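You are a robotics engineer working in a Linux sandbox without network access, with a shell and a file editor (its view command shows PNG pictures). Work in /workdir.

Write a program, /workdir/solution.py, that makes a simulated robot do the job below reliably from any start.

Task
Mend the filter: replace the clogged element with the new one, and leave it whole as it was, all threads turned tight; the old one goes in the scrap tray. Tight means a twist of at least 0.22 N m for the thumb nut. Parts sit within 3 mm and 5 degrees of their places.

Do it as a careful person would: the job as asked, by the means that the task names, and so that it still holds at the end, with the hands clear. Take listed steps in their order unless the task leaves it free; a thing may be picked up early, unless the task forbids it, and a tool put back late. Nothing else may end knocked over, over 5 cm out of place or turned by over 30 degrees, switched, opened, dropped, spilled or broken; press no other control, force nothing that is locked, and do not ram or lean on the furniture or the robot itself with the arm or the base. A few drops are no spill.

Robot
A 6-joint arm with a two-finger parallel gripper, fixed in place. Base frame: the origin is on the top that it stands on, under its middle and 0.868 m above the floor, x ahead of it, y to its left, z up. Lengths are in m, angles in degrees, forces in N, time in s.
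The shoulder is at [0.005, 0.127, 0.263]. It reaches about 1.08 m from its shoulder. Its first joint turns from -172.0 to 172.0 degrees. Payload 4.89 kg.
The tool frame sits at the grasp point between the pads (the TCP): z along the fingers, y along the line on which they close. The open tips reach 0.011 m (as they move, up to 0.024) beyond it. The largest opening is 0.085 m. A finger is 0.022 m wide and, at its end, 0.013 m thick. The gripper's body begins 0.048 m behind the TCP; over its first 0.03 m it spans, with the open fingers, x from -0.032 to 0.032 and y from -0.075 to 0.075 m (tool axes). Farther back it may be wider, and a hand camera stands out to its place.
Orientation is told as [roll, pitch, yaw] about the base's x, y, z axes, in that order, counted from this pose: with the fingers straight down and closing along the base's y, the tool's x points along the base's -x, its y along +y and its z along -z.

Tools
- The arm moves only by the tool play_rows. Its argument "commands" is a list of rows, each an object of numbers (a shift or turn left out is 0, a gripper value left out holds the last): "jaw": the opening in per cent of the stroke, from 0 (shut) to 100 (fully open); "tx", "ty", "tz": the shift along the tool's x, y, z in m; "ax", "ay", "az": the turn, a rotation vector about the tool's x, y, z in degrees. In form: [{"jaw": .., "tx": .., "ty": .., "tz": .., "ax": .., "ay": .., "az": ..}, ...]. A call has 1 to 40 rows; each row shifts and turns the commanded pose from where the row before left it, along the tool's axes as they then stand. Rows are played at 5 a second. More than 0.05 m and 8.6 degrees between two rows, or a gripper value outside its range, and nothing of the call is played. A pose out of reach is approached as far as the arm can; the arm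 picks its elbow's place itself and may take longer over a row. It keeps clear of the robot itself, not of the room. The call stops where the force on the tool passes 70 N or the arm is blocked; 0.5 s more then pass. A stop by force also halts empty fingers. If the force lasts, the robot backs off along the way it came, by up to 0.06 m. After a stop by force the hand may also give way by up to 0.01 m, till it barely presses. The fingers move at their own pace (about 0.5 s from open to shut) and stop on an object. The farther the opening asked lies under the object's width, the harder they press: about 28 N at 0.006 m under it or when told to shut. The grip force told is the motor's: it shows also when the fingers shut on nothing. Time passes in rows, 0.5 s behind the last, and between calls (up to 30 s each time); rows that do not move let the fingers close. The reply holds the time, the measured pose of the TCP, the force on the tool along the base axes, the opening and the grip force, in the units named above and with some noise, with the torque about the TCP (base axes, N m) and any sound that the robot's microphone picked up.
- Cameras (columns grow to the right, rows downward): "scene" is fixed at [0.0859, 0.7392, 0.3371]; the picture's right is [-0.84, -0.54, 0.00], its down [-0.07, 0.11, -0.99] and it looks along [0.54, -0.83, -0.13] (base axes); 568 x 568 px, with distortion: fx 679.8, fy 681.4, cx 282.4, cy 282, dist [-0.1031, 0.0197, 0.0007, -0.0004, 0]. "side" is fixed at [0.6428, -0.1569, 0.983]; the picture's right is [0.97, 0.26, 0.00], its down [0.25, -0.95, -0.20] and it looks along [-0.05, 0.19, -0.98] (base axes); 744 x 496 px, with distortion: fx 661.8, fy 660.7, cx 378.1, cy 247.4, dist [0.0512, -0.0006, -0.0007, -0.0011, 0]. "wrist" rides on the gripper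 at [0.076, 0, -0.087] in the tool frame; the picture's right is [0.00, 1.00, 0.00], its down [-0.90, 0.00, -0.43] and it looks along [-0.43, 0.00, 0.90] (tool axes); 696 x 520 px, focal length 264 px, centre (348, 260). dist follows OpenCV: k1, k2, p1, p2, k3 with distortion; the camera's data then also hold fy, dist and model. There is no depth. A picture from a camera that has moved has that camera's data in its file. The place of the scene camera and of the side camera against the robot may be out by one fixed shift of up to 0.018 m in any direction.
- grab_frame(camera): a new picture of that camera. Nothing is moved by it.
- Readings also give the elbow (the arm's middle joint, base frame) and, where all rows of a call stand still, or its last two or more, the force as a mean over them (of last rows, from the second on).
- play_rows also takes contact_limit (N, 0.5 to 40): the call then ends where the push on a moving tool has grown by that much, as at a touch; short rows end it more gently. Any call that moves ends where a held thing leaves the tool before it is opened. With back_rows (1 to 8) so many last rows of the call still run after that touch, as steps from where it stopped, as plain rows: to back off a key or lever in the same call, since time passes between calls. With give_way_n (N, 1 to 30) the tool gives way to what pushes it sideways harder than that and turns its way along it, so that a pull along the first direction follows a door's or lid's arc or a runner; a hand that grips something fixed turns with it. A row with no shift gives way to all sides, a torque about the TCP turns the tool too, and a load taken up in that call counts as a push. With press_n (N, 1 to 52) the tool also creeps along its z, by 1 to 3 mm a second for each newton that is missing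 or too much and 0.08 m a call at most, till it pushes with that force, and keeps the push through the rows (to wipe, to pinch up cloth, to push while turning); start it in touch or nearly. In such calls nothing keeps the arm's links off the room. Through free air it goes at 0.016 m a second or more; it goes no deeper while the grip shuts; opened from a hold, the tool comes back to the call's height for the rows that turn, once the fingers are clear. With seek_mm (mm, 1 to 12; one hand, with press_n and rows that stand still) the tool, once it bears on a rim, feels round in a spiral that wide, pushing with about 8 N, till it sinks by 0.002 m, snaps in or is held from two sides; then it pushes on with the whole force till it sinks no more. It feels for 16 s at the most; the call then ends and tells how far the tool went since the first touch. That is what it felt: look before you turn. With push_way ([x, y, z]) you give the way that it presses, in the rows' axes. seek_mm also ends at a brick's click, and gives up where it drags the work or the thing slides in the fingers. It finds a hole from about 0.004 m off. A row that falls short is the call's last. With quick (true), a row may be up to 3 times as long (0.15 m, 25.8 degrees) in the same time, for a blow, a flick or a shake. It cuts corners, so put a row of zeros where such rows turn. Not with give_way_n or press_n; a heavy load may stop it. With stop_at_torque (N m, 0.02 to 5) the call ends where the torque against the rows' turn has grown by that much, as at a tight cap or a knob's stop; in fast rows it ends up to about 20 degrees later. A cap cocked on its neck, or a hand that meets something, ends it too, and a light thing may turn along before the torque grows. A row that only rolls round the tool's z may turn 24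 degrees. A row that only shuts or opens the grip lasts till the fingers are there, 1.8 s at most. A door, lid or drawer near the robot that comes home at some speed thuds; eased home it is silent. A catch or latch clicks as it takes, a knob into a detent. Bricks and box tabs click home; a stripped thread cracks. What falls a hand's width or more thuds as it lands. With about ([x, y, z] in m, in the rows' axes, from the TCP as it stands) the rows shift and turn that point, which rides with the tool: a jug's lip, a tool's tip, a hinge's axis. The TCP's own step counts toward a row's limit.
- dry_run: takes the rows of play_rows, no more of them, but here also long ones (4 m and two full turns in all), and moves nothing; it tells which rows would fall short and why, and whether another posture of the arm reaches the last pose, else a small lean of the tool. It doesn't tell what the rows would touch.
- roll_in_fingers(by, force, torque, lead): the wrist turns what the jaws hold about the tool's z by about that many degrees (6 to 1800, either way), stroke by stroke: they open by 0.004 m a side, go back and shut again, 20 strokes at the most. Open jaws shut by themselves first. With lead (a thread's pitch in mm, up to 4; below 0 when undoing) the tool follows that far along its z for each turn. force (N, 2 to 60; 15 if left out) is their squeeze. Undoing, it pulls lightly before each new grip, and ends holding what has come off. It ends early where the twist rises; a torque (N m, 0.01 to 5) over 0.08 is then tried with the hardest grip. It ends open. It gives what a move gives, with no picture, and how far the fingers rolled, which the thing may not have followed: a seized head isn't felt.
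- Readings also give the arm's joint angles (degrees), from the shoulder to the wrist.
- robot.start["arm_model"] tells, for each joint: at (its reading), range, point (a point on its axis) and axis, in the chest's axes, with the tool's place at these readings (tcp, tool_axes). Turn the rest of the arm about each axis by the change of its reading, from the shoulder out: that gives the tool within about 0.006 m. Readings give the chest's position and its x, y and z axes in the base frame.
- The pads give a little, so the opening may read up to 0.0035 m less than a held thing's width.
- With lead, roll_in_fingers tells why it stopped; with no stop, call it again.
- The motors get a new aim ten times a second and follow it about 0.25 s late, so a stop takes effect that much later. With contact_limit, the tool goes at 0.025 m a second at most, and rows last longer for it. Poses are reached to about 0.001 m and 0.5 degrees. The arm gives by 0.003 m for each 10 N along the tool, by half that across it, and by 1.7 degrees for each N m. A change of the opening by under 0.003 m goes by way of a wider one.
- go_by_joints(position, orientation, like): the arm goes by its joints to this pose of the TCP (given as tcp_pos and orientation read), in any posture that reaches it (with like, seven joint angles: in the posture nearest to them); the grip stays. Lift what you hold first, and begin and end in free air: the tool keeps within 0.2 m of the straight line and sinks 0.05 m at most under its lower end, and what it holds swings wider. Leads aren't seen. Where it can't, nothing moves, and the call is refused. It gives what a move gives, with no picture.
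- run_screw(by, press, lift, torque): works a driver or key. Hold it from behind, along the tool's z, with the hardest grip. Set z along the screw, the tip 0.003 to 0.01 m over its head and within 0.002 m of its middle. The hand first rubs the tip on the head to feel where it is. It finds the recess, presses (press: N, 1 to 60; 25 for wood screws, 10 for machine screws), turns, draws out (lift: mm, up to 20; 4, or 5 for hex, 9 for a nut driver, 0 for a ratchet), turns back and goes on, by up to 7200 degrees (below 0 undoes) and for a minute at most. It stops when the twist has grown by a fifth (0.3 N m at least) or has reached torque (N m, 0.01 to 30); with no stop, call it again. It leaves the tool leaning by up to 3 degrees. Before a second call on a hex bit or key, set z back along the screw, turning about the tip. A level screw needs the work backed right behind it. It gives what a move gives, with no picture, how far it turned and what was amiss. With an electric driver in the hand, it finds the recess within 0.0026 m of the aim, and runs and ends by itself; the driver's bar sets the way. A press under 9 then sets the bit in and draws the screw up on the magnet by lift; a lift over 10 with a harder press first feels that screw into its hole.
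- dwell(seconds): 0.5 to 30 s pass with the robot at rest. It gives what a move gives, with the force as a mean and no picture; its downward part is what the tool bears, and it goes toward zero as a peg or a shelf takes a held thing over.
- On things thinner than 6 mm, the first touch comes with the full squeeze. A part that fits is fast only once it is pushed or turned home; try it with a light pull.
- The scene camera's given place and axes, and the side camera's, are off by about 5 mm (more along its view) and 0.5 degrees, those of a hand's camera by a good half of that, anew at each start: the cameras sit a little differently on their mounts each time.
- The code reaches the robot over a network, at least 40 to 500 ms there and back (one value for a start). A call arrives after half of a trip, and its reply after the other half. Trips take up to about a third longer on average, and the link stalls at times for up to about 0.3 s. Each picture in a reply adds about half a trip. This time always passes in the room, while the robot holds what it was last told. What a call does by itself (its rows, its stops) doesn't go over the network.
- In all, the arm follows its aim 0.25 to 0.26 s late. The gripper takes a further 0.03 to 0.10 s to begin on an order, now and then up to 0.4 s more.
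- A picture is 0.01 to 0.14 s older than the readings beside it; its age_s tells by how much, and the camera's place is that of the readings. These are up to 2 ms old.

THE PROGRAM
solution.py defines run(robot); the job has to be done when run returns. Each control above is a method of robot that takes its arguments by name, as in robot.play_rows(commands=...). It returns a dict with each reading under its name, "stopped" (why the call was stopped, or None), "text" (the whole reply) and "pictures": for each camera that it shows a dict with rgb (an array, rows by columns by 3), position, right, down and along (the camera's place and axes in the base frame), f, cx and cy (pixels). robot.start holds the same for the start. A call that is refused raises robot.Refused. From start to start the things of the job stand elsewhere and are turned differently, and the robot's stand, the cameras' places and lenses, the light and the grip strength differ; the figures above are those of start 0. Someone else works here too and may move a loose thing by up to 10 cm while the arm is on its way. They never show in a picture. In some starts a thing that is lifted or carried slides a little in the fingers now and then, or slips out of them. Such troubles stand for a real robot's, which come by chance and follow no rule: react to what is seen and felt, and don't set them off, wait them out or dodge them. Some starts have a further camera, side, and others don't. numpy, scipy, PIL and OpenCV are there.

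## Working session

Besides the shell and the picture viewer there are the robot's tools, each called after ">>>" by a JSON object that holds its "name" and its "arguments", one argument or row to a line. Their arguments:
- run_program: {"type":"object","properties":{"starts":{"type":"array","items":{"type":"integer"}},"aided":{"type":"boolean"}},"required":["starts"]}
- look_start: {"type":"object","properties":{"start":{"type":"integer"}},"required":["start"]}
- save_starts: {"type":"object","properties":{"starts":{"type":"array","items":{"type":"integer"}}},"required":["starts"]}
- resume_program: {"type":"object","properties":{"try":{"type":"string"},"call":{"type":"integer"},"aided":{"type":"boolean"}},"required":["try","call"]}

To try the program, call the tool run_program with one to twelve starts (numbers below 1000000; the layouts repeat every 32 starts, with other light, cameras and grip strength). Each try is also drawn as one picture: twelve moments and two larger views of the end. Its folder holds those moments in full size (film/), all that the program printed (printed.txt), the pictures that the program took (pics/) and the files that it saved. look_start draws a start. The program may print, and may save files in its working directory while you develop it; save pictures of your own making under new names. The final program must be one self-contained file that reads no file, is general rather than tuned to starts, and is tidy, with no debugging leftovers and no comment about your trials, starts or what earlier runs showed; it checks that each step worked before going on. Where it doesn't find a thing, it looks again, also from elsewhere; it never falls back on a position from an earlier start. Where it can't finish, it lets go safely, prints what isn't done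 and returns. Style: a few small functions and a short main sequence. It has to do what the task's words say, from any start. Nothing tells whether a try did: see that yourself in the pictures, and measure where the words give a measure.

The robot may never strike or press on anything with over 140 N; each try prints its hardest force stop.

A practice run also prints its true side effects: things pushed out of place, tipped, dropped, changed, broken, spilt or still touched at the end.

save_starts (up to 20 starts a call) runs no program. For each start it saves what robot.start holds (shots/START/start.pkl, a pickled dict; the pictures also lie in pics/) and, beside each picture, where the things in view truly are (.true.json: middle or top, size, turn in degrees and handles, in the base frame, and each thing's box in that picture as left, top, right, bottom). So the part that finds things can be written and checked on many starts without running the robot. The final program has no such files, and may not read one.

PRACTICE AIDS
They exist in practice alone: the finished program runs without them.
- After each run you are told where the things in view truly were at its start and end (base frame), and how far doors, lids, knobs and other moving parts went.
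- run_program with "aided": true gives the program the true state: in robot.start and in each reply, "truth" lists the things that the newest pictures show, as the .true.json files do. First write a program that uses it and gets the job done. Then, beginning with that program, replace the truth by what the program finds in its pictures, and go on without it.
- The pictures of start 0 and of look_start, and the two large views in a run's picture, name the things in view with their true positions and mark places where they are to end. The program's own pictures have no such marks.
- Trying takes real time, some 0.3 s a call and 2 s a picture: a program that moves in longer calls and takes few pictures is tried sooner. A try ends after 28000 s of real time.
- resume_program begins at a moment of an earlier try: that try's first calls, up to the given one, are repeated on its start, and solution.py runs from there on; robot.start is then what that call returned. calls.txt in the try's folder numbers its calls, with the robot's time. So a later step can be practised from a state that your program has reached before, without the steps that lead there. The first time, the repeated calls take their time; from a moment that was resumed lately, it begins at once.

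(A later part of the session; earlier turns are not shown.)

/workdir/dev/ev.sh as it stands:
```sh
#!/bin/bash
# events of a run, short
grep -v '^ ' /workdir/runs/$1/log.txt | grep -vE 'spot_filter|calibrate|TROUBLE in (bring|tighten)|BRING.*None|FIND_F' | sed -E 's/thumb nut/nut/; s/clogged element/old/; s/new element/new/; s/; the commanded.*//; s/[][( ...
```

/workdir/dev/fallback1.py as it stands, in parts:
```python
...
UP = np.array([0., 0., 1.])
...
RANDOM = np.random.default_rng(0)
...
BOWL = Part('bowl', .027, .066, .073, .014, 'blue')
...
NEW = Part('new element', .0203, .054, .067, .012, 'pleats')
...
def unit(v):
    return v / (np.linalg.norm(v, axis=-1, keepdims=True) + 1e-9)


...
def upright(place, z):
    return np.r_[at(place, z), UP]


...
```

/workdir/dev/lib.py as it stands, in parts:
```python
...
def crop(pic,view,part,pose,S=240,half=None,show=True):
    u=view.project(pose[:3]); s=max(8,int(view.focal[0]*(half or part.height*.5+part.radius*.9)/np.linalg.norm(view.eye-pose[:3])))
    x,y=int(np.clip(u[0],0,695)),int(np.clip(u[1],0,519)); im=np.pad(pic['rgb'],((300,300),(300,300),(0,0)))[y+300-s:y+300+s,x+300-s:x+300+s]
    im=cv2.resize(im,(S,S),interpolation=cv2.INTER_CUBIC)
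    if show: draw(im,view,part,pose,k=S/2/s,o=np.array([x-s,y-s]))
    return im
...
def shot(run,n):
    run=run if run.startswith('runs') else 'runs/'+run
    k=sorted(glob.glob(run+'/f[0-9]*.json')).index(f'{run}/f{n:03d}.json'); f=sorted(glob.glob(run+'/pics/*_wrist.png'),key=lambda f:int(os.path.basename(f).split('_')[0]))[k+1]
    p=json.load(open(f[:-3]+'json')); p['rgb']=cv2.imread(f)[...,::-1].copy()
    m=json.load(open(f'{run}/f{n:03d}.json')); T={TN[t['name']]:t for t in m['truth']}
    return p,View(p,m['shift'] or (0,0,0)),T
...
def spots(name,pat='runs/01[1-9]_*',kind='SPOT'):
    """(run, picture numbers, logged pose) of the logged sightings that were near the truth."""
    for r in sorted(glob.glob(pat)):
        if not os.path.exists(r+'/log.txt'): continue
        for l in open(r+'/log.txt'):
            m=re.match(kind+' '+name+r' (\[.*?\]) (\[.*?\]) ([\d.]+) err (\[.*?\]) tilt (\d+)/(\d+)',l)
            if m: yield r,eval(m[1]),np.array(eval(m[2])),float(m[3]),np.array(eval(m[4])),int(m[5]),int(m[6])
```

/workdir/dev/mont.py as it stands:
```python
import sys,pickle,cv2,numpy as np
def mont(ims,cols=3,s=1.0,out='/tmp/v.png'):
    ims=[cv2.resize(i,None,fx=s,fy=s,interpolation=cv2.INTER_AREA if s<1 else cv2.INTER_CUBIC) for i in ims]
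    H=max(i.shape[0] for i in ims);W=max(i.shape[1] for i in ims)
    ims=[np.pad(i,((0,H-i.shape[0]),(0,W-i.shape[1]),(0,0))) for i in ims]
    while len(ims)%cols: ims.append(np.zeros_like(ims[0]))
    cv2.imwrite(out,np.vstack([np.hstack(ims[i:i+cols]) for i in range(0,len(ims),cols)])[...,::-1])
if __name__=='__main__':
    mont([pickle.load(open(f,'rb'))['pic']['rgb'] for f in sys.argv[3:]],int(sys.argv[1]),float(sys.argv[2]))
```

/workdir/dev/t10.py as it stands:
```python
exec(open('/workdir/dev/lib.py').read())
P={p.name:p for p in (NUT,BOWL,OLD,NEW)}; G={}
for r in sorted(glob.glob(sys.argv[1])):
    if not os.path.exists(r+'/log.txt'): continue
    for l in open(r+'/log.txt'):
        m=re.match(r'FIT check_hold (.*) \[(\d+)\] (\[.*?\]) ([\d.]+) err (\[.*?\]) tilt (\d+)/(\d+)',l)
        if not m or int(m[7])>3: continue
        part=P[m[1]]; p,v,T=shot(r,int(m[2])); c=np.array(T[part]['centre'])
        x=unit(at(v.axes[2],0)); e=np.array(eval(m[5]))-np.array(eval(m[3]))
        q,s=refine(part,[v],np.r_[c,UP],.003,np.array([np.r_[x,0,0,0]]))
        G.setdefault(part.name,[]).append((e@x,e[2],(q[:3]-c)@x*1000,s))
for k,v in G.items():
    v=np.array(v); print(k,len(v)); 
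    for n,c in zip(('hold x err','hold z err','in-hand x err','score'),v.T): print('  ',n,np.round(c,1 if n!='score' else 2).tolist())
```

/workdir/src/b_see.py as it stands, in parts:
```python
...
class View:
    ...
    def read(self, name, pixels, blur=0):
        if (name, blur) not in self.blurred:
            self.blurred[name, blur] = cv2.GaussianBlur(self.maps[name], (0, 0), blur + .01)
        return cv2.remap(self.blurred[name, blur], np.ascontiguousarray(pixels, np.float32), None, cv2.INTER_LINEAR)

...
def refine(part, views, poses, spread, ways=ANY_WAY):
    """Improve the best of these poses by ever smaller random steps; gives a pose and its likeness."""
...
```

>>> {"name": "run_program", "arguments": {
  "starts": [151,152,154,155,156,157,158,159],
  "aided": true
}}

```text
start 151: the program ran to its end; ended at 965 s after 292 calls; force stops 0; side effects: none; picture: runs/027_start151/film.png
truly, at the start (base frame, m): element middle [0.59, 0.078, 0.027], turned -143.0 degrees; filter bowl middle [0.7, 0.085, 0.073], turned 180.0 degrees; thumb nut middle [0.7, 0.085, 0.116], turned 180.0 degrees; clogged element middle [0.7, 0.085, 0.067], turned 180.0 degrees; scrap tray top [0.87, 0.09, 0.004], turned 180.0 degrees
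truly, at the end (base frame, m): element middle [0.7, 0.084, 0.067], turned -157.0 degrees; filter bowl middle [0.7, 0.085, 0.073], turned -157.0 degrees; thumb nut middle [0.7, 0.085, 0.116], turned 150.0 degrees; clogged element middle [0.866, 0.088, 0.031], turned -180.0 degrees; scrap tray top [0.87, 0.09, 0.004], turned 180.0 degrees; scrap tray middle [0.87, 0.09, 0.011], turned 180.0 degrees; engraved plate middle [0.885, -0.15, 0.008], turned -179.0 degrees; outfeed tray middle [0.81, -0.15, 0.007], turned 180.0 degrees; black plate middle [1.016, -0.15, 0.008], turned -180.0 degrees; black plate middle [1.09, -0.15, 0.008], turned 178.0 degrees; infeed tray middle [1.09, -0.15, 0.007], turned 180.0 degrees; chip brush middle [0.655, -0.175, 0.008], turned -90.0 degrees; top tool cabinet drawer middle [0.715, 0.058, -0.169], slid to 0.0 (shut 0.0, open 0.375); sanding block middle [0.5, -0.13, 0.015], turned -176.0 degrees; engraving bit middle [0.818, -0.36, 0.032], turned 180.0 degrees; engraving bit middle [0.786, -0.36, 0.032], turned 180.0 degrees
truly, parts that move: gauge lift lever turns from 0 (shut) to 50 (open) degrees: -0 at the start, -0 to -0 on the way, -0 at the end; top tool cabinet drawer slides from 0 (shut) to 375 (open) mm: 0 at the start, 0 to 0 on the way, 0 at the end; second tool cabinet drawer slides from 0 (shut) to 375 (open) mm: 0 at the start, 0 to 0 on the way, 0 at the end; gauge plunger slides from 0 (shut) to 26 (open) mm: -0 at the start, -0 to -0 on the way, -0 at the end; bench scale tare button slides from 0 (shut) to 2 (open) mm: -0 at the start, -0 to -0 on the way, -0 at the end; third tool cabinet drawer slides from 0 (shut) to 375 (open) mm: 0 at the start, 0 to 0 on the way, 0 at the end
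Trying again: the held thing left the tool
Trying again: the bowl has moved
Trying again: the bowl has moved
Trying again: the bowl has moved
Trying again: the bowl has moved
Trying again: the bowl has moved
Trying again: the bowl has moved
Trying again: the bowl has moved
Trying again: the held thing left the tool
The filter is mended.

start 152: the program ran to its end; ended at 921 s after 276 calls; force stops 0; side effects: none; picture: runs/027_start152/film.png
truly, at the start (base frame, m): element middle [0.439, -0.049, 0.027], turned -46.0 degrees; filter bowl middle [0.6, -0.015, 0.073], turned -180.0 degrees; thumb nut middle [0.6, -0.015, 0.116], turned -180.0 degrees; clogged element middle [0.6, -0.015, 0.067], turned -180.0 degrees; scrap tray top [0.77, -0.01, 0.004], turned -180.0 degrees; sanding block middle [0.4, -0.23, 0.015], turned -176.0 degrees; chip brush middle [0.555, -0.275, 0.008], turned -90.0 degrees; gauge lift lever middle [0.392, -0.421, 0.148], turned to -0.0 degrees (shut 0.0, open 50.0); outfeed tray middle [0.71, -0.25, 0.007], turned 180.0 degrees; gauge plunger middle [0.44, -0.44, 0.069], slid to -0.0 (shut 0.0, open 0.026); scrap tray middle [0.77, -0.01, 0.011], turned -180.0 degrees; engraved plate middle [0.785, -0.25, 0.008], turned -179.0 degrees; sponge middle [0.24, -0.23, 0.016]
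truly, at the end (base frame, m): element middle [0.6, -0.014, 0.067], turned -69.0 degrees; filter bowl middle [0.6, -0.014, 0.073], turned -176.0 degrees; thumb nut middle [0.6, -0.015, 0.116], turned -177.0 degrees; clogged element middle [0.763, -0.008, 0.031], turned 180.0 degrees; scrap tray top [0.77, -0.01, 0.004], turned 180.0 degrees; scrap tray middle [0.77, -0.01, 0.011], turned 180.0 degrees; engraved plate middle [0.785, -0.25, 0.008], turned -179.0 degrees; outfeed tray middle [0.71, -0.25, 0.007], turned 180.0 degrees; black plate middle [0.916, -0.25, 0.008], turned -179.0 degrees; chip brush middle [0.555, -0.275, 0.008], turned -90.0 degrees; black plate middle [0.99, -0.25, 0.008], turned 178.0 degrees; top tool cabinet drawer middle [0.615, -0.041, -0.169], slid to 0.0 (shut 0.0, open 0.375); infeed tray middle [0.99, -0.25, 0.007], turned -180.0 degrees; black plate middle [1.065, -0.25, 0.008], turned -179.0 degrees; sanding block middle [0.4, -0.23, 0.015], turned -176.0 degrees; engraving bit middle [0.718, -0.46, 0.032], turned -180.0 degrees
truly, parts that move: gauge lift lever turns from 0 (shut) to 50 (open) degrees: -0 at the start, -0 to -0 on the way, -0 at the end; gauge plunger slides from 0 (shut) to 26 (open) mm: -0 at the start, -0 to -0 on the way, -0 at the end; top tool cabinet drawer slides from 0 (shut) to 375 (open) mm: 0 at the start, 0 to 0 on the way, 0 at the end; second tool cabinet drawer slides from 0 (shut) to 375 (open) mm: 0 at the start, 0 to 0 on the way, 0 at the end; third tool cabinet drawer slides from 0 (shut) to 375 (open) mm: 0 at the start, 0 to 0 on the way, 0 at the end; bench scale tare button slides from 0 (shut) to 2 (open) mm: -0 at the start, -0 to -0 on the way, -0 at the end
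Trying again: the held thing left the tool
Trying again: something is in the way of the fingers at the new element
Trying again: something is in the way of the fingers at the new element
Trying again: something is in the way of the fingers at the new element
Trying again: the held thing left the tool
The filter is mended.

start 154: the program ran to its end; ended at 788 s after 221 calls; force stops 0; side effects: none; picture: runs/027_start154/film.png
truly, at the start (base frame, m): element middle [0.359, -0.481, 0.027], turned -46.0 degrees; filter bowl middle [0.484, -0.506, 0.073], turned 135.0 degrees; thumb nut middle [0.484, -0.506, 0.116], turned 135.0 degrees; clogged element middle [0.484, -0.506, 0.067], turned 135.0 degrees; scrap tray top [0.608, -0.622, 0.004], turned 135.0 degrees
truly, at the end (base frame, m): element middle [0.485, -0.505, 0.067], turned -46.0 degrees; filter bowl middle [0.485, -0.506, 0.073], turned 136.0 degrees; thumb nut middle [0.484, -0.506, 0.116], turned 106.0 degrees; clogged element middle [0.601, -0.621, 0.031], turned 134.0 degrees; scrap tray top [0.608, -0.622, 0.004], turned 135.0 degrees; scrap tray middle [0.608, -0.622, 0.011], turned 135.0 degrees; engraved plate middle [0.449, -0.803, 0.008], turned 136.0 degrees; outfeed tray middle [0.396, -0.75, 0.007], turned 135.0 degrees; black plate middle [0.542, -0.895, 0.008], turned 135.0 degrees; top tool cabinet drawer middle [0.476, -0.535, -0.169], slid to 0.0 (shut 0.0, open 0.375); black plate middle [0.594, -0.948, 0.008], turned 133.0 degrees; infeed tray middle [0.594, -0.948, 0.007], turned 135.0 degrees; chip brush middle [0.269, -0.658, 0.008], turned -135.0 degrees; black plate middle [0.647, -1.001, 0.008], turned 136.0 degrees
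truly, parts that move: top tool cabinet drawer slides from 0 (shut) to 375 (open) mm: 0 at the start, 0 to 0 on the way, 0 at the end; second tool cabinet drawer slides from 0 (shut) to 375 (open) mm: 0 at the start, 0 to 0 on the way, 0 at the end; gauge lift lever turns from 0 (shut) to 50 (open) degrees: -0 at the start, -0 to -0 on the way, -0 at the end; gauge plunger slides from 0 (shut) to 26 (open) mm: -0 at the start, -0 to -0 on the way, -0 at the end; third tool cabinet drawer slides from 0 (shut) to 375 (open) mm: 0 at the start, 0 to 0 on the way, 0 at the end; bench scale tare button slides from 0 (shut) to 2 (open) mm: -0 at the start, -0 to -0 on the way, -0 at the end
Trying again: the held thing left the tool
Trying again: the held thing left the tool
The filter is mended.

start 155: the program ran to its end; ended at 1265 s after 431 calls; force stops 0; side effects: none; picture: runs/027_start155/film.png
truly, at the start (base frame, m): element middle [0.305, -0.341, 0.027], turned -53.0 degrees; filter bowl middle [0.414, -0.435, 0.073], turned 135.0 degrees; thumb nut middle [0.414, -0.435, 0.116], turned 135.0 degrees; clogged element middle [0.414, -0.435, 0.067], turned 135.0 degrees; scrap tray top [0.537, -0.552, 0.004], turned 135.0 degrees
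truly, at the end (base frame, m): element middle [0.414, -0.435, 0.067], turned -84.0 degrees; filter bowl middle [0.232, -0.386, 0.033], turned 29.0 degrees; thumb nut middle [0.311, -0.409, 0.011], turned -35.0 degrees; clogged element middle [0.538, -0.548, 0.031], turned 135.0 degrees; scrap tray top [0.537, -0.552, 0.004], turned 135.0 degrees; sanding block middle [0.106, -0.459, 0.015], turned 131.0 degrees; chip brush middle [0.198, -0.587, 0.008], turned -135.0 degrees; sponge middle [0.007, -0.332, 0.016]; outfeed tray middle [0.325, -0.679, 0.007], turned 135.0 degrees; scrap tray middle [0.537, -0.552, 0.011], turned 135.0 degrees; top tool cabinet drawer middle [0.406, -0.464, -0.169], slid to 0.0 (shut 0.0, open 0.375); engraved plate middle [0.378, -0.732, 0.008], turned 136.0 degrees; engraving bit middle [0.137, -0.788, 0.032], turned 135.0 degrees; bench scale middle [-0.17, -0.481, 0.009], turned 135.0 degrees; bit block middle [0.148, -0.799, 0.012], turned 135.0 degrees
truly, parts that move: top tool cabinet drawer slides from 0 (shut) to 375 (open) mm: 0 at the start, 0 to 0 on the way, 0 at the end; gauge plunger slides from 0 (shut) to 26 (open) mm: -0 at the start, -0 to -0 on the way, -0 at the end; bench scale tare button slides from 0 (shut) to 2 (open) mm: -0 at the start, -0 to -0 on the way, -0 at the end
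Trying again: the held thing left the tool
Trying again: it turns too hard, or the strokes slip, at about 1.11 N m
Trying again: the held thing left the tool
Trying again: out of reach, approached as far as the arm can
Trying again: the bowl does not go down
Trying again: the bowl does not go down
Trying again: the bowl does not go down
Trying again: the bowl does not go down
Trying again: the bowl does not go down
Trying again: the bowl does not go down
Trying again: the bowl does not go down
Trying again: the bowl does not go down
Trying again: the bowl does not go down
Trying again: the bowl does not go down
Stopped: too many attempts. Not done: fitting the bowl, fitting and tightening the nut, checking the scrap tray

start 156: the program ran to its end; ended at 522 s after 144 calls; force stops 0; side effects: none; picture: runs/027_start156/film.png
truly, at the start (base frame, m): element middle [0.05, 0.567, 0.027], turned -26.0 degrees; filter bowl middle [0.015, 0.7, 0.073], turned -90.0 degrees; thumb nut middle [0.015, 0.7, 0.116], turned -90.0 degrees; clogged element middle [0.015, 0.7, 0.067], turned -90.0 degrees; scrap tray top [0.01, 0.87, 0.004], turned -90.0 degrees; gauge lift lever middle [0.421, 0.492, 0.148], turned to -0.0 degrees (shut 0.0, open 50.0); gauge plunger middle [0.44, 0.54, 0.069], slid to -0.0 (shut 0.0, open 0.026); sanding block middle [0.23, 0.5, 0.015], turned -86.0 degrees; sponge middle [0.23, 0.34, 0.016]; chip brush middle [0.275, 0.655, 0.008], turned 0.0 degrees; bench scale tare button middle [0.374, 0.265, 0.019], slid to -0.0 (shut 0.0, open 0.002); bench scale middle [0.46, 0.32, 0.009], turned -90.0 degrees; engraving bit middle [0.46, 0.754, 0.032], turned -90.0 degrees
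truly, at the end (base frame, m): element middle [0.042, 0.565, 0.027], turned -42.0 degrees; filter bowl middle [0.018, 0.696, 0.089], turned -99.0 degrees; thumb nut middle [0.129, 0.571, 0.011], turned 105.0 degrees; clogged element middle [0.015, 0.699, 0.068], turned -89.0 degrees; scrap tray top [0.01, 0.87, 0.004], turned -90.0 degrees; scrap tray middle [0.01, 0.87, 0.011], turned -90.0 degrees; engraved plate middle [0.25, 0.885, 0.008], turned -89.0 degrees; black plate middle [0.25, 1.016, 0.008], turned -90.0 degrees; outfeed tray middle [0.25, 0.81, 0.007], turned -90.0 degrees
truly, parts that move: gauge lift lever turns from 0 (shut) to 50 (open) degrees: -0 at the start, -0 to -0 on the way, -0 at the end; gauge plunger slides from 0 (shut) to 26 (open) mm: -0 at the start, -0 to -0 on the way, -0 at the end; bench scale tare button slides from 0 (shut) to 2 (open) mm: -0 at the start, -0 to -0 on the way, -0 at the end; top tool cabinet drawer slides from 0 (shut) to 375 (open) mm: 0 at the start, 0 to 0 on the way, 0 at the end; second tool cabinet drawer slides from 0 (shut) to 375 (open) mm: 0 at the start, 0 to 0 on the way, 0 at the end
Trying again: the held thing left the tool
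Trying again: the thumb nut has moved
Trying again: the held thing left the tool
Stopped: the bowl is not to be seen. Not done: taking the bowl off, scrapping the clogged element, fitting the new element, fitting the bowl, fitting and tightening the nut, checking the scrap tray

start 157: the program ran to its end; ended at 904 s after 253 calls; force stops 0; side effects: none; picture: runs/027_start157/film.png
truly, at the start (base frame, m): element middle [0.93, 0.132, 0.027], turned -174.0 degrees; filter bowl middle [0.8, 0.015, 0.073], turned 0.0 degrees; thumb nut middle [0.8, 0.015, 0.116], turned 0.0 degrees; clogged element middle [0.8, 0.015, 0.067], turned 0.0 degrees; scrap tray top [0.63, 0.01, 0.004], turned 0.0 degrees; black plate middle [0.484, 0.25, 0.008], turned 0.0 degrees; engraved plate middle [0.615, 0.25, 0.008], turned 1.0 degrees; black plate middle [0.41, 0.25, 0.008], turned -2.0 degrees; infeed tray middle [0.41, 0.25, 0.007], turned 0.0 degrees; scrap tray middle [0.63, 0.01, 0.011], turned 0.0 degrees
truly, at the end (base frame, m): element middle [0.8, 0.015, 0.067], turned 127.0 degrees; filter bowl middle [0.8, 0.014, 0.073], turned 146.0 degrees; thumb nut middle [0.8, 0.015, 0.116], turned -41.0 degrees; clogged element middle [0.634, 0.007, 0.031], turned 0.0 degrees; scrap tray top [0.63, 0.01, 0.004], turned 0.0 degrees; scrap tray middle [0.63, 0.01, 0.011], turned 0.0 degrees; engraved plate middle [0.615, 0.25, 0.008], turned 1.0 degrees; outfeed tray middle [0.69, 0.25, 0.007], turned 0.0 degrees; black plate middle [0.484, 0.25, 0.008], turned 0.0 degrees; top tool cabinet drawer middle [0.785, 0.041, -0.169], slid to 0.0 (shut 0.0, open 0.375); black plate middle [0.41, 0.25, 0.008], turned -2.0 degrees; infeed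 tray middle [0.41, 0.25, 0.007], turned 0.0 degrees; chip brush middle [0.845, 0.275, 0.008], turned 90.0 degrees; black plate middle [0.335, 0.25, 0.008], turned 1.0 degrees
truly, parts that move: top tool cabinet drawer slides from 0 (shut) to 375 (open) mm: 0 at the start, 0 to 0 on the way, 0 at the end; second tool cabinet drawer slides from 0 (shut) to 375 (open) mm: 0 at the start, 0 to 0 on the way, 0 at the end; gauge lift lever turns from 0 (shut) to 50 (open) degrees: -0 at the start, -0 to -0 on the way, -0 at the end; gauge plunger slides from 0 (shut) to 26 (open) mm: -0 at the start, -0 to -0 on the way, -0 at the end; third tool cabinet drawer slides from 0 (shut) to 375 (open) mm: 0 at the start, 0 to 0 on the way, 0 at the end
Trying again: the new element has moved
Trying again: the held thing left the tool
Trying again: the held thing left the tool
The filter is mended.

start 158: the program ran to its end; ended at 856 s after 242 calls; force stops 0; side effects: none; picture: runs/027_start158/film.png
truly, at the start (base frame, m): element middle [0.049, 0.436, 0.027], turned 114.0 degrees; filter bowl middle [0.015, 0.7, 0.073], turned -90.0 degrees; thumb nut middle [0.015, 0.7, 0.116], turned -90.0 degrees; clogged element middle [0.015, 0.7, 0.067], turned -90.0 degrees; scrap tray top [0.01, 0.87, 0.004], turned -90.0 degrees; gauge lift lever middle [0.421, 0.492, 0.148], turned to -0.0 degrees (shut 0.0, open 50.0); sanding block middle [0.23, 0.5, 0.015], turned -86.0 degrees; gauge plunger middle [0.44, 0.54, 0.069], slid to -0.0 (shut 0.0, open 0.026); sponge middle [0.23, 0.34, 0.016]; chip brush middle [0.275, 0.655, 0.008], turned 0.0 degrees; bench scale tare button middle [0.374, 0.265, 0.019], slid to -0.0 (shut 0.0, open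 0.002)
truly, at the end (base frame, m): element middle [0.015, 0.701, 0.067], turned 125.0 degrees; filter bowl middle [0.016, 0.7, 0.073], turned -91.0 degrees; thumb nut middle [0.015, 0.7, 0.116], turned -118.0 degrees; clogged element middle [0.013, 0.871, 0.031], turned -90.0 degrees; scrap tray top [0.01, 0.87, 0.004], turned -90.0 degrees; scrap tray middle [0.01, 0.87, 0.011], turned -90.0 degrees; engraved plate middle [0.25, 0.885, 0.008], turned -89.0 degrees; outfeed tray middle [0.25, 0.81, 0.007], turned -90.0 degrees; black plate middle [0.25, 1.016, 0.008], turned -90.0 degrees; black plate middle [0.25, 1.09, 0.008], turned -92.0 degrees; infeed tray middle [0.25, 1.09, 0.007], turned -90.0 degrees; chip brush middle [0.275, 0.655, 0.008], turned 0.0 degrees; top tool cabinet drawer middle [0.042, 0.715, -0.169], slid to 0.0 (shut 0.0, open 0.375); black plate middle [0.25, 1.165, 0.008], turned -89.0 degrees; sanding block middle [0.23, 0.5, 0.015], turned -86.0 degrees; engraving bit middle [0.46, 0.818, 0.032], turned -90.0 degrees
truly, parts that move: gauge lift lever turns from 0 (shut) to 50 (open) degrees: -0 at the start, -0 to -0 on the way, -0 at the end; gauge plunger slides from 0 (shut) to 26 (open) mm: -0 at the start, -0 to -0 on the way, -0 at the end; bench scale tare button slides from 0 (shut) to 2 (open) mm: -0 at the start, -0 to -0 on the way, -0 at the end; top tool cabinet drawer slides from 0 (shut) to 375 (open) mm: 0 at the start, 0 to 0 on the way, 0 at the end; second tool cabinet drawer slides from 0 (shut) to 375 (open) mm: 0 at the start, 0 to 0 on the way, 0 at the end; third tool cabinet drawer slides from 0 (shut) to 375 (open) mm: 0 at the start, 0 to 0 on the way, 0 at the end
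Trying again: the held thing left the tool
Trying again: the held thing left the tool
Trying again: stopped in row 8: the held thing left the tool; the commanded pose is now the measured one
The filter is mended.

start 159: the program ran to its end; ended at 876 s after 256 calls; force stops 0; side effects: none; picture: runs/027_start159/film.png
truly, at the start (base frame, m): element middle [0.0, 0.549, 0.027], turned -97.0 degrees; filter bowl middle [0.015, 0.7, 0.073], turned -90.0 degrees; thumb nut middle [0.015, 0.7, 0.116], turned -90.0 degrees; clogged element middle [0.015, 0.7, 0.067], turned -90.0 degrees; scrap tray top [0.01, 0.87, 0.004], turned -90.0 degrees
truly, at the end (base frame, m): element middle [0.015, 0.7, 0.067], turned -112.0 degrees; filter bowl middle [0.015, 0.699, 0.073], turned -174.0 degrees; thumb nut middle [0.015, 0.7, 0.116], turned -118.0 degrees; clogged element middle [0.013, 0.866, 0.031], turned -90.0 degrees; scrap tray top [0.01, 0.87, 0.004], turned -90.0 degrees; scrap tray middle [0.01, 0.87, 0.011], turned -90.0 degrees; engraved plate middle [0.25, 0.885, 0.008], turned -89.0 degrees; outfeed tray middle [0.25, 0.81, 0.007], turned -90.0 degrees; black plate middle [0.25, 1.016, 0.008], turned -89.0 degrees; chip brush middle [0.275, 0.655, 0.008], turned 0.0 degrees; black plate middle [0.25, 1.09, 0.008], turned -92.0 degrees; infeed tray middle [0.25, 1.09, 0.007], turned -90.0 degrees; top tool cabinet drawer middle [0.041, 0.715, -0.169], slid to 0.0 (shut 0.0, open 0.375); black plate middle [0.25, 1.165, 0.008], turned -89.0 degrees; sanding block middle [0.23, 0.5, 0.015], turned -86.0 degrees; engraving bit middle [0.46, 0.818, 0.032], turned -90.0 degrees
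truly, parts that move: gauge lift lever turns from 0 (shut) to 50 (open) degrees: -0 at the start, -0 to -0 on the way, -0 at the end; top tool cabinet drawer slides from 0 (shut) to 375 (open) mm: 0 at the start, 0 to 0 on the way, 0 at the end; second tool cabinet drawer slides from 0 (shut) to 375 (open) mm: 0 at the start, 0 to 0 on the way, 0 at the end; gauge plunger slides from 0 (shut) to 26 (open) mm: -0 at the start, -0 to -0 on the way, -0 at the end; third tool cabinet drawer slides from 0 (shut) to 375 (open) mm: 0 at the start, 0 to 0 on the way, 0 at the end; bench scale tare button slides from 0 (shut) to 2 (open) mm: -0 at the start, -0 to -0 on the way, -0 at the end
Trying again: the held thing left the tool
Trying again: the held thing left the tool
The filter is mended.
```

```bash
cd /workdir; echo 151; dev/ev.sh 027_start151 110 | grep -A9 -m1 DROPPED; echo 152;  dev/ev.sh 027_start152 110 | grep -A9 -m1 DROPPED; echo 155; dev/ev.sh 027_start155 110 | grep -A14 DROPPED | head -42; echo 156; dev/ev.sh 027_start156 110 | tail -14 | head -6
```

```text
151
DROPPED travel 1 .628 .053 .184
TROUBLE in put the held thing left the tool
SPOT bowl 60 62 .701 .082 .089 0 0 1.0 .34 err .4 -.4 -.5 tilt 0/13 2s
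SPOT bowl 64 66 .702 .079 .089 0 0 1.0 .28 err .6 -2.8 -.2 tilt 0/13 2s
FIT pick bowl 69 -1.3 2.1 0 .07 err -.7 -.7 -.2 tilt 0/13
TROUBLE in pick the bowl has moved
SPOT bowl 74 76 .702 .082 .089 0 0 1.0 .34 err .6 .4 .4 tilt 0/13 3s
FIT pick bowl 79 -2.4 0 0 .07 err -1.8 .3 .4 tilt 0/13
TROUBLE in pick the bowl has moved
SPOT bowl 84 86 .701 .081 .089 0 0 1.0 .3 err -.5 -1.3 .5 tilt 0/13 1s
152
DROPPED travel 8 .6 -.013 .196
TROUBLE in put the held thing left the tool
SPOT new 106 108 .502 -.022 .02 .999 .038 0 .77 err .1 .4 .3 tilt 90/90 3s
SPOT new 110 112 .514 -.014 .005 .958 -.128 .258 .89 err 11.8 8.4 -15.0 tilt 75/90 4s
FIT pick new 115 -2.3 -5.7 0 .69 err 9.5 2.7 -15.0 tilt 75/90
TROUBLE in pick something is in the way of the fingers at the new
SPOT new 122 124 .502 -.021 .02 1.0 .005 0 .88 err .3 1.4 .3 tilt 90/90 7s
FIT pick new 127 -3.2 3.3 0 .42 err -2.9 4.6 .3 tilt 90/90
TROUBLE in pick something is in the way of the fingers at the new
SPOT new 134 136 .503 -.021 .02 -.985 .171 0 .77 err 1.0 1.1 .3 tilt 90/90 5s
155
DROPPED travel 1 .398 -.43 .176
TROUBLE in put the held thing left the tool
SPOT nut 38 40 .414 -.434 .12 0 0 1.0 .91 err .4 .7 -4.0 tilt 0/0 8s
SPOT nut 42 44 .413 -.434 .121 0 0 1.0 .92 err -.5 1.2 -2.7 tilt 0/0 5s
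TROUBLE in unscrew it turns too hard or the strokes slip at about 1.11 N m
SPOT nut 54 56 .413 -.434 .123 0 0 1.0 .93 err -.5 .5 -1.4 tilt 0/0 3s
UNSCREW None
FIT correct_hold nut 65 0 0 -.2 .62 err 2.1 -2.6 -1.8 tilt 0/1
PUT .312 -.411 .008 -.003 .002 1.0 .1 -.3 -60.2
SPOT nut 72 74 .31 -.408 .01 0 0 1.0 .78 err -.7 .8 -.5 tilt 0/0 6s
BRING nut bench True
SPOT bowl 76 78 .413 -.434 .071 0 0 1.0 .29 err -.9 1.0 -1.8 tilt 0/0 2s
FIT correct_hold bowl 84 1.5 -2.6 0 .29 err 2.6 -2.7 .3 tilt 0/0
PICK bowl .1 .2 -60.1 hold -.002 0 .025 0 0 -1.0 err 2.6 -2.7 .3 tilt 0/0
DROPPED travel 5 .281 -.425 .124
TROUBLE in put the held thing left the tool
SPOT bowl 94 96 .183 -.252 .027 -.793 .609 0 .89 err .1 .5 -1.0 tilt 90/90 7s
SPOT bowl 98 100 .183 -.253 .027 -.797 .604 0 .87 err -.5 -1.1 -1.0 tilt 90/90 3s
FIT pick bowl 103 2.5 .3 0 1.0 err 2.1 -.8 -1.0 tilt 90/90
FIT correct_hold bowl 107 1.1 -.6 -.7 .62 err 2.9 -1.6 -1.8 tilt 90/90
PICK bowl 17.0 29.2 -28.7 hold -.015 0 .006 .866 0 .5 err 2.9 -1.6 -1.8 tilt 90/90
FIT correct_hold bowl 109 0 0 -4.6 .75 err -4.4 -3.2 -7.0 tilt 90/90
PUT .232 -.387 .021 .705 .709 .002 .1 30.0 -135.0
SPOT bowl 116 118 .233 -.376 .027 -.713 -.701 0 .81 err 1.8 2.8 -1.0 tilt 90/90 3s
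FIT pick bowl 121 2.1 -.6 0 .97 err 3.9 2.2 -1.0 tilt 90/90
FIT correct_hold bowl 125 -.6 -.6 -.7 .77 err 2.8 1.6 -.3 tilt 90/90
PICK bowl -.2 40.2 -135.6 hold .011 0 .019 -.766 0 -.643 err 2.8 1.6 -.3 tilt 90/90
FIT correct_hold bowl 127 0 0 0 .92 err .2 0 -1.9 tilt 0/180
TROUBLE in put out of reach approached as far as the arm can
156
SPOT nut 93 95 .128 .571 .01 0 0 1.0 .86 err -.7 -.3 -.5 tilt 0/0 11s
BRING nut bench True
SPOT bowl 97 99 .014 .701 .071 0 0 1.0 .37 err -1.1 .8 -2.3 tilt 0/0 2s
FIT correct_hold bowl 105 0 -2.0 0 .35 err 1.0 -2.2 .2 tilt 0/0
PICK bowl 0 -.1 90.1 hold .002 0 .023 0 0 -1.0 err 1.0 -2.2 .2 tilt 0/0
DROPPED travel 0 -.003 .664 .204
```

```bash
cd /workdir; dev/ev.sh 027_start155 110 | grep -A12 'out of reach' | tail -11;  dev/ev.sh 027_start156 110 | tail -9 | head -4; grep -B4 'too hard' runs/027_start155/log.txt | head -5 | cut -c1-230; cat > /tmp/a.py <<'E'
exec(open('/workdir/dev/lib.py').read())
ims=[]
for run,n,part in (('027_start151',74,BOWL),('027_start151',79,BOWL),('027_start152',110,NEW),('027_start152',112,NEW),('027_start155',116,BOWL),('027_start155',118,BOWL),('027_start156',114,BOWL),('027_start156',116,BOWL)):
    try: p,v,T=shot(run,n)
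    except Exception as e: print(run,n,sorted(glob.glob('runs/'+run+'/f1[01]*.json'))); continue
    c=np.array(T[part]['centre']); print(T[part]['tilt'],T[part]['yaw'],end='; ')
    ims.append(crop(p,v,part,np.r_[c,UP],S=280,show=False))
while len(ims)<8: ims.append(ims[0]*0)
cv2.imwrite('/tmp/v.png',np.vstack([np.hstack(ims[:4]),np.hstack(ims[4:])])[...,::-1])
E
python /tmp/a.py
```

```text
BRING bowl bench True
SPOT old 144 146 .415 -.434 .067 0 0 1.0 .66 err .7 1.1 -.3 tilt 0/0 3s
FIT correct_hold old 153 1.0 -1.7 0 .44 err 1.0 -1.6 .1 tilt 0/1
PICK old -.4 0 -59.9 hold -.002 0 .024 0 0 -1.0 err 1.0 -1.6 .1 tilt 0/1
FIT correct_hold old 156 0 0 .5 .41 err 1.5 -2.3 1.5 tilt 0/0
PUT .54 -.55 .03 .003 -.005 1.0 0 .2 -59.9
SPOT old 163 165 .538 -.547 .031 0 0 1.0 .44 err .3 .6 .4 tilt 0/0 4s
BRING old tray True
SPOT new 168 170 .306 -.34 .027 0 0 1.0 .49 err .7 1.3 0 tilt 0/0 4s
FIT pick new 173 1.5 -.4 0 .83 err 2.2 .9 0 tilt 0/0
FIT correct_hold new 177 1.1 -.6 0 .4 err 1.9 -.9 .3 tilt 0/0
DROPPED travel 0 -.003 .664 .204
TROUBLE in put the held thing left the tool
SPOT bowl 115 117 .016 .696 .089 .21 -.198 .958 .24 err -1.6 .4 .3 tilt 17/13 2s
SPOT bowl 119 121 .073 .707 .041 .111 .962 -.249 .14 err 54.5 11.2 -48.5 tilt 104/13 3s
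SPOT thumb nut [42, 44] [0.413, -0.434, 0.121, 0.0, 0.0, 1.0] 0.92 err [-0.5, 1.2, -2.7] tilt 0/0 5s
 45 play  2 t 272.0 [0.3762, -0.4442, 0.2319] [-0.1, -0.1, 15.3] F [0.2, -0.9, 0.5] 0.01 gap 0.0561 j [-68.9, 12.6, -84.2]   
 46 play  13 t 275.2 [0.4151, -0.4331, 0.1709] [0.1, -0.3, -65.1] F [0.2, -0.3, -0.5] 0.02 gap 0.0561 j [-64.6, 19.5, 0.4]   
 47 play {'contact_limit': 8} 8 t 277.5 [0.414, -0.4327, 0.1393] [0.1, -0.3, -65.0] F [-0.2, -0.2, 0.2] 0.0 gap 0.0561 j [-64.6, 22.5, 0.3]   
 48 roll {'by': -1800, 'lead': -1.25, 'force': 25} 0 t 323.6 [0.4136, -0.4365, 0.1396] [0.1, -0.4, -90.0] F [-0.3, 0.2, -0.3] 0.02 gap 0.0501 j [-64.7, 22.6, 25.3]  -242.0 it turns too hard, or the strokes slip, at about 1.11 N m
13 -175.0; 13 -175.0; 90 -88.0; 90 -88.0; 90 -46.0; 90 -46.0; 027_start156 114 ['runs/027_start156/f105.json', 'runs/027_start156/f115.json', 'runs/027_start156/f117.json', 'runs/027_start156/f119.json']
027_start156 116 ['runs/027_start156/f105.json', 'runs/027_start156/f115.json', 'runs/027_start156/f117.json', 'runs/027_start156/f119.json']
```

View /tmp/v.png

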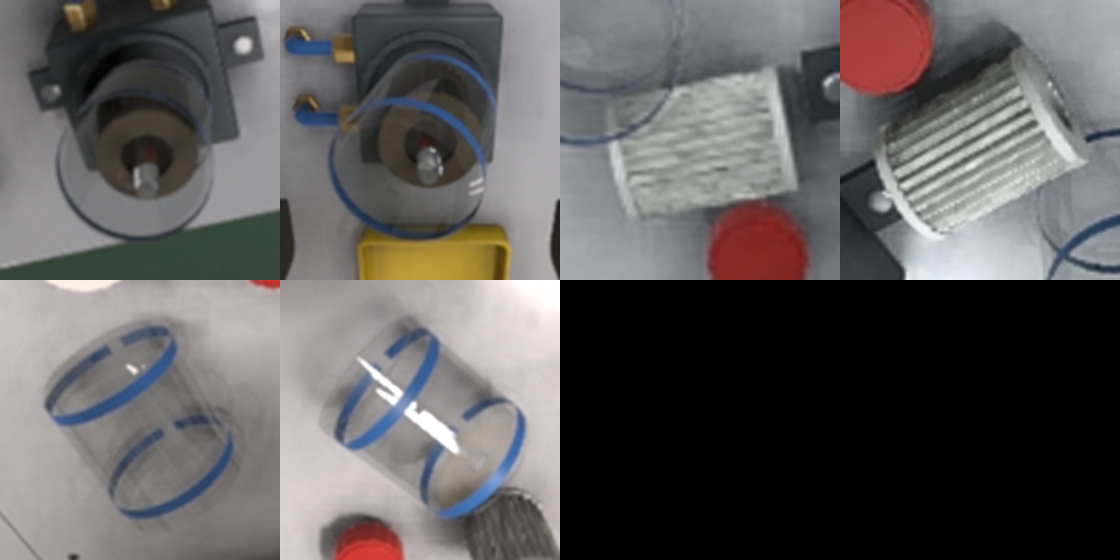

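```bash
cd /workdir; cat > dev/t11.py <<'E'
exec(open('/workdir/dev/lib.py').read())
from multiprocessing import Pool
def one(a):
    r,ns,p,s,e,t1,t2=a
    V=[shot(r,n)[1] for n in ns]; F=p[:3]-e/1000
    caught = upright(F, BOWL.seat + .02) + RANDOM.normal(size=(4000, 6)) * [.005, .005, .015, .2, .2, 0]; caught[:, 3:] = unit(caught[:, 3:])
    q,s=refine(BOWL,V,np.vstack([upright(F,BOWL.seat),caught]),.006)
    return round(float(s),2)
with Pool(2) as P:
  for name in ('bowl','clogged element','new element'):
    L=[a for a in spots(name,'runs/02[3-7]_*') if a[2][2]-a[4][2]/1000>.06 and np.abs(a[4]).max()<6]
    print(name,sorted(P.map(one,L)))
E
OMP_NUM_THREADS=1 python dev/t11.py; OMP_NUM_THREADS=1 python dev/t10.py 'runs/01[1-9]_*' | grep -v 'in-hand\|score'
```

```text
bowl [0.24, 0.28, 0.29, 0.3, 0.31, 0.33, 0.33, 0.33, 0.33, 0.34, 0.34, 0.34, 0.34, 0.35, 0.35, 0.35, 0.35, 0.36, 0.36, 0.36, 0.38, 0.38, 0.39, 0.39, 0.39, 0.39, 0.39, 0.4, 0.4, 0.4, 0.4, 0.41, 0.41, 0.41, 0.43, 0.43, 0.45, 0.45, 0.46, 0.46, 0.47, 0.47, 0.48, 0.48, 0.48, 0.49, 0.5, 0.52, 0.55]
clogged element [0.07, 0.07, 0.07, 0.07, 0.08, 0.08, 0.08, 0.08, 0.09, 0.09, 0.09, 0.09, 0.09, 0.09, 0.09, 0.1, 0.1, 0.1, 0.1, 0.1, 0.1, 0.11, 0.11, 0.11, 0.13, 0.13]
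new element [0.07, 0.07, 0.07, 0.08, 0.08, 0.08, 0.09, 0.09, 0.09, 0.09, 0.1, 0.1, 0.1, 0.11, 0.12, 0.12, 0.12, 0.13]
thumb nut 18
   hold x err [-1.4, -0.3, 0.0, -1.6, -0.6, 0.3, -0.6, -0.6, -2.2, -0.3, -0.7, 0.8, 1.0, -0.1, 0.6, -1.3, 0.4, -1.3]
   hold z err [1.5, 2.3, 5.1, 0.3, 3.7, -1.2, 6.0, 8.7, 0.1, 0.0, -4.9, -1.4, -1.7, -1.9, 1.7, 1.8, -0.9, 0.1]
bowl 18
   hold x err [-1.5, 2.1, 1.1, 1.8, 0.7, 0.3, -1.3, -0.3, -0.3, 1.7, 2.4, -0.4, 2.7, 0.7, 1.9, 0.6, 0.9, -1.3]
   hold z err [-0.4, 0.7, 0.5, 1.5, -0.3, 0.7, 1.1, -0.6, -1.3, -0.3, 0.6, -1.5, 1.6, -0.2, 1.0, -3.0, -0.2, -0.2]
clogged element 7
   hold x err [1.9, 0.3, -0.5, -0.1, 0.6, 0.5, -0.6]
   hold z err [-2.1, -2.4, -1.2, -2.1, -2.2, 0.1, -1.3]
new element 10
   hold x err [-0.1, 2.2, -2.3, -1.0, -2.5, 2.2, -2.6, -1.3, -0.6, 1.6]
   hold z err [0.0, 0.9, 0.9, 1.0, 1.0, 0.8, 0.8, 0.3, -0.4, -0.7]
```

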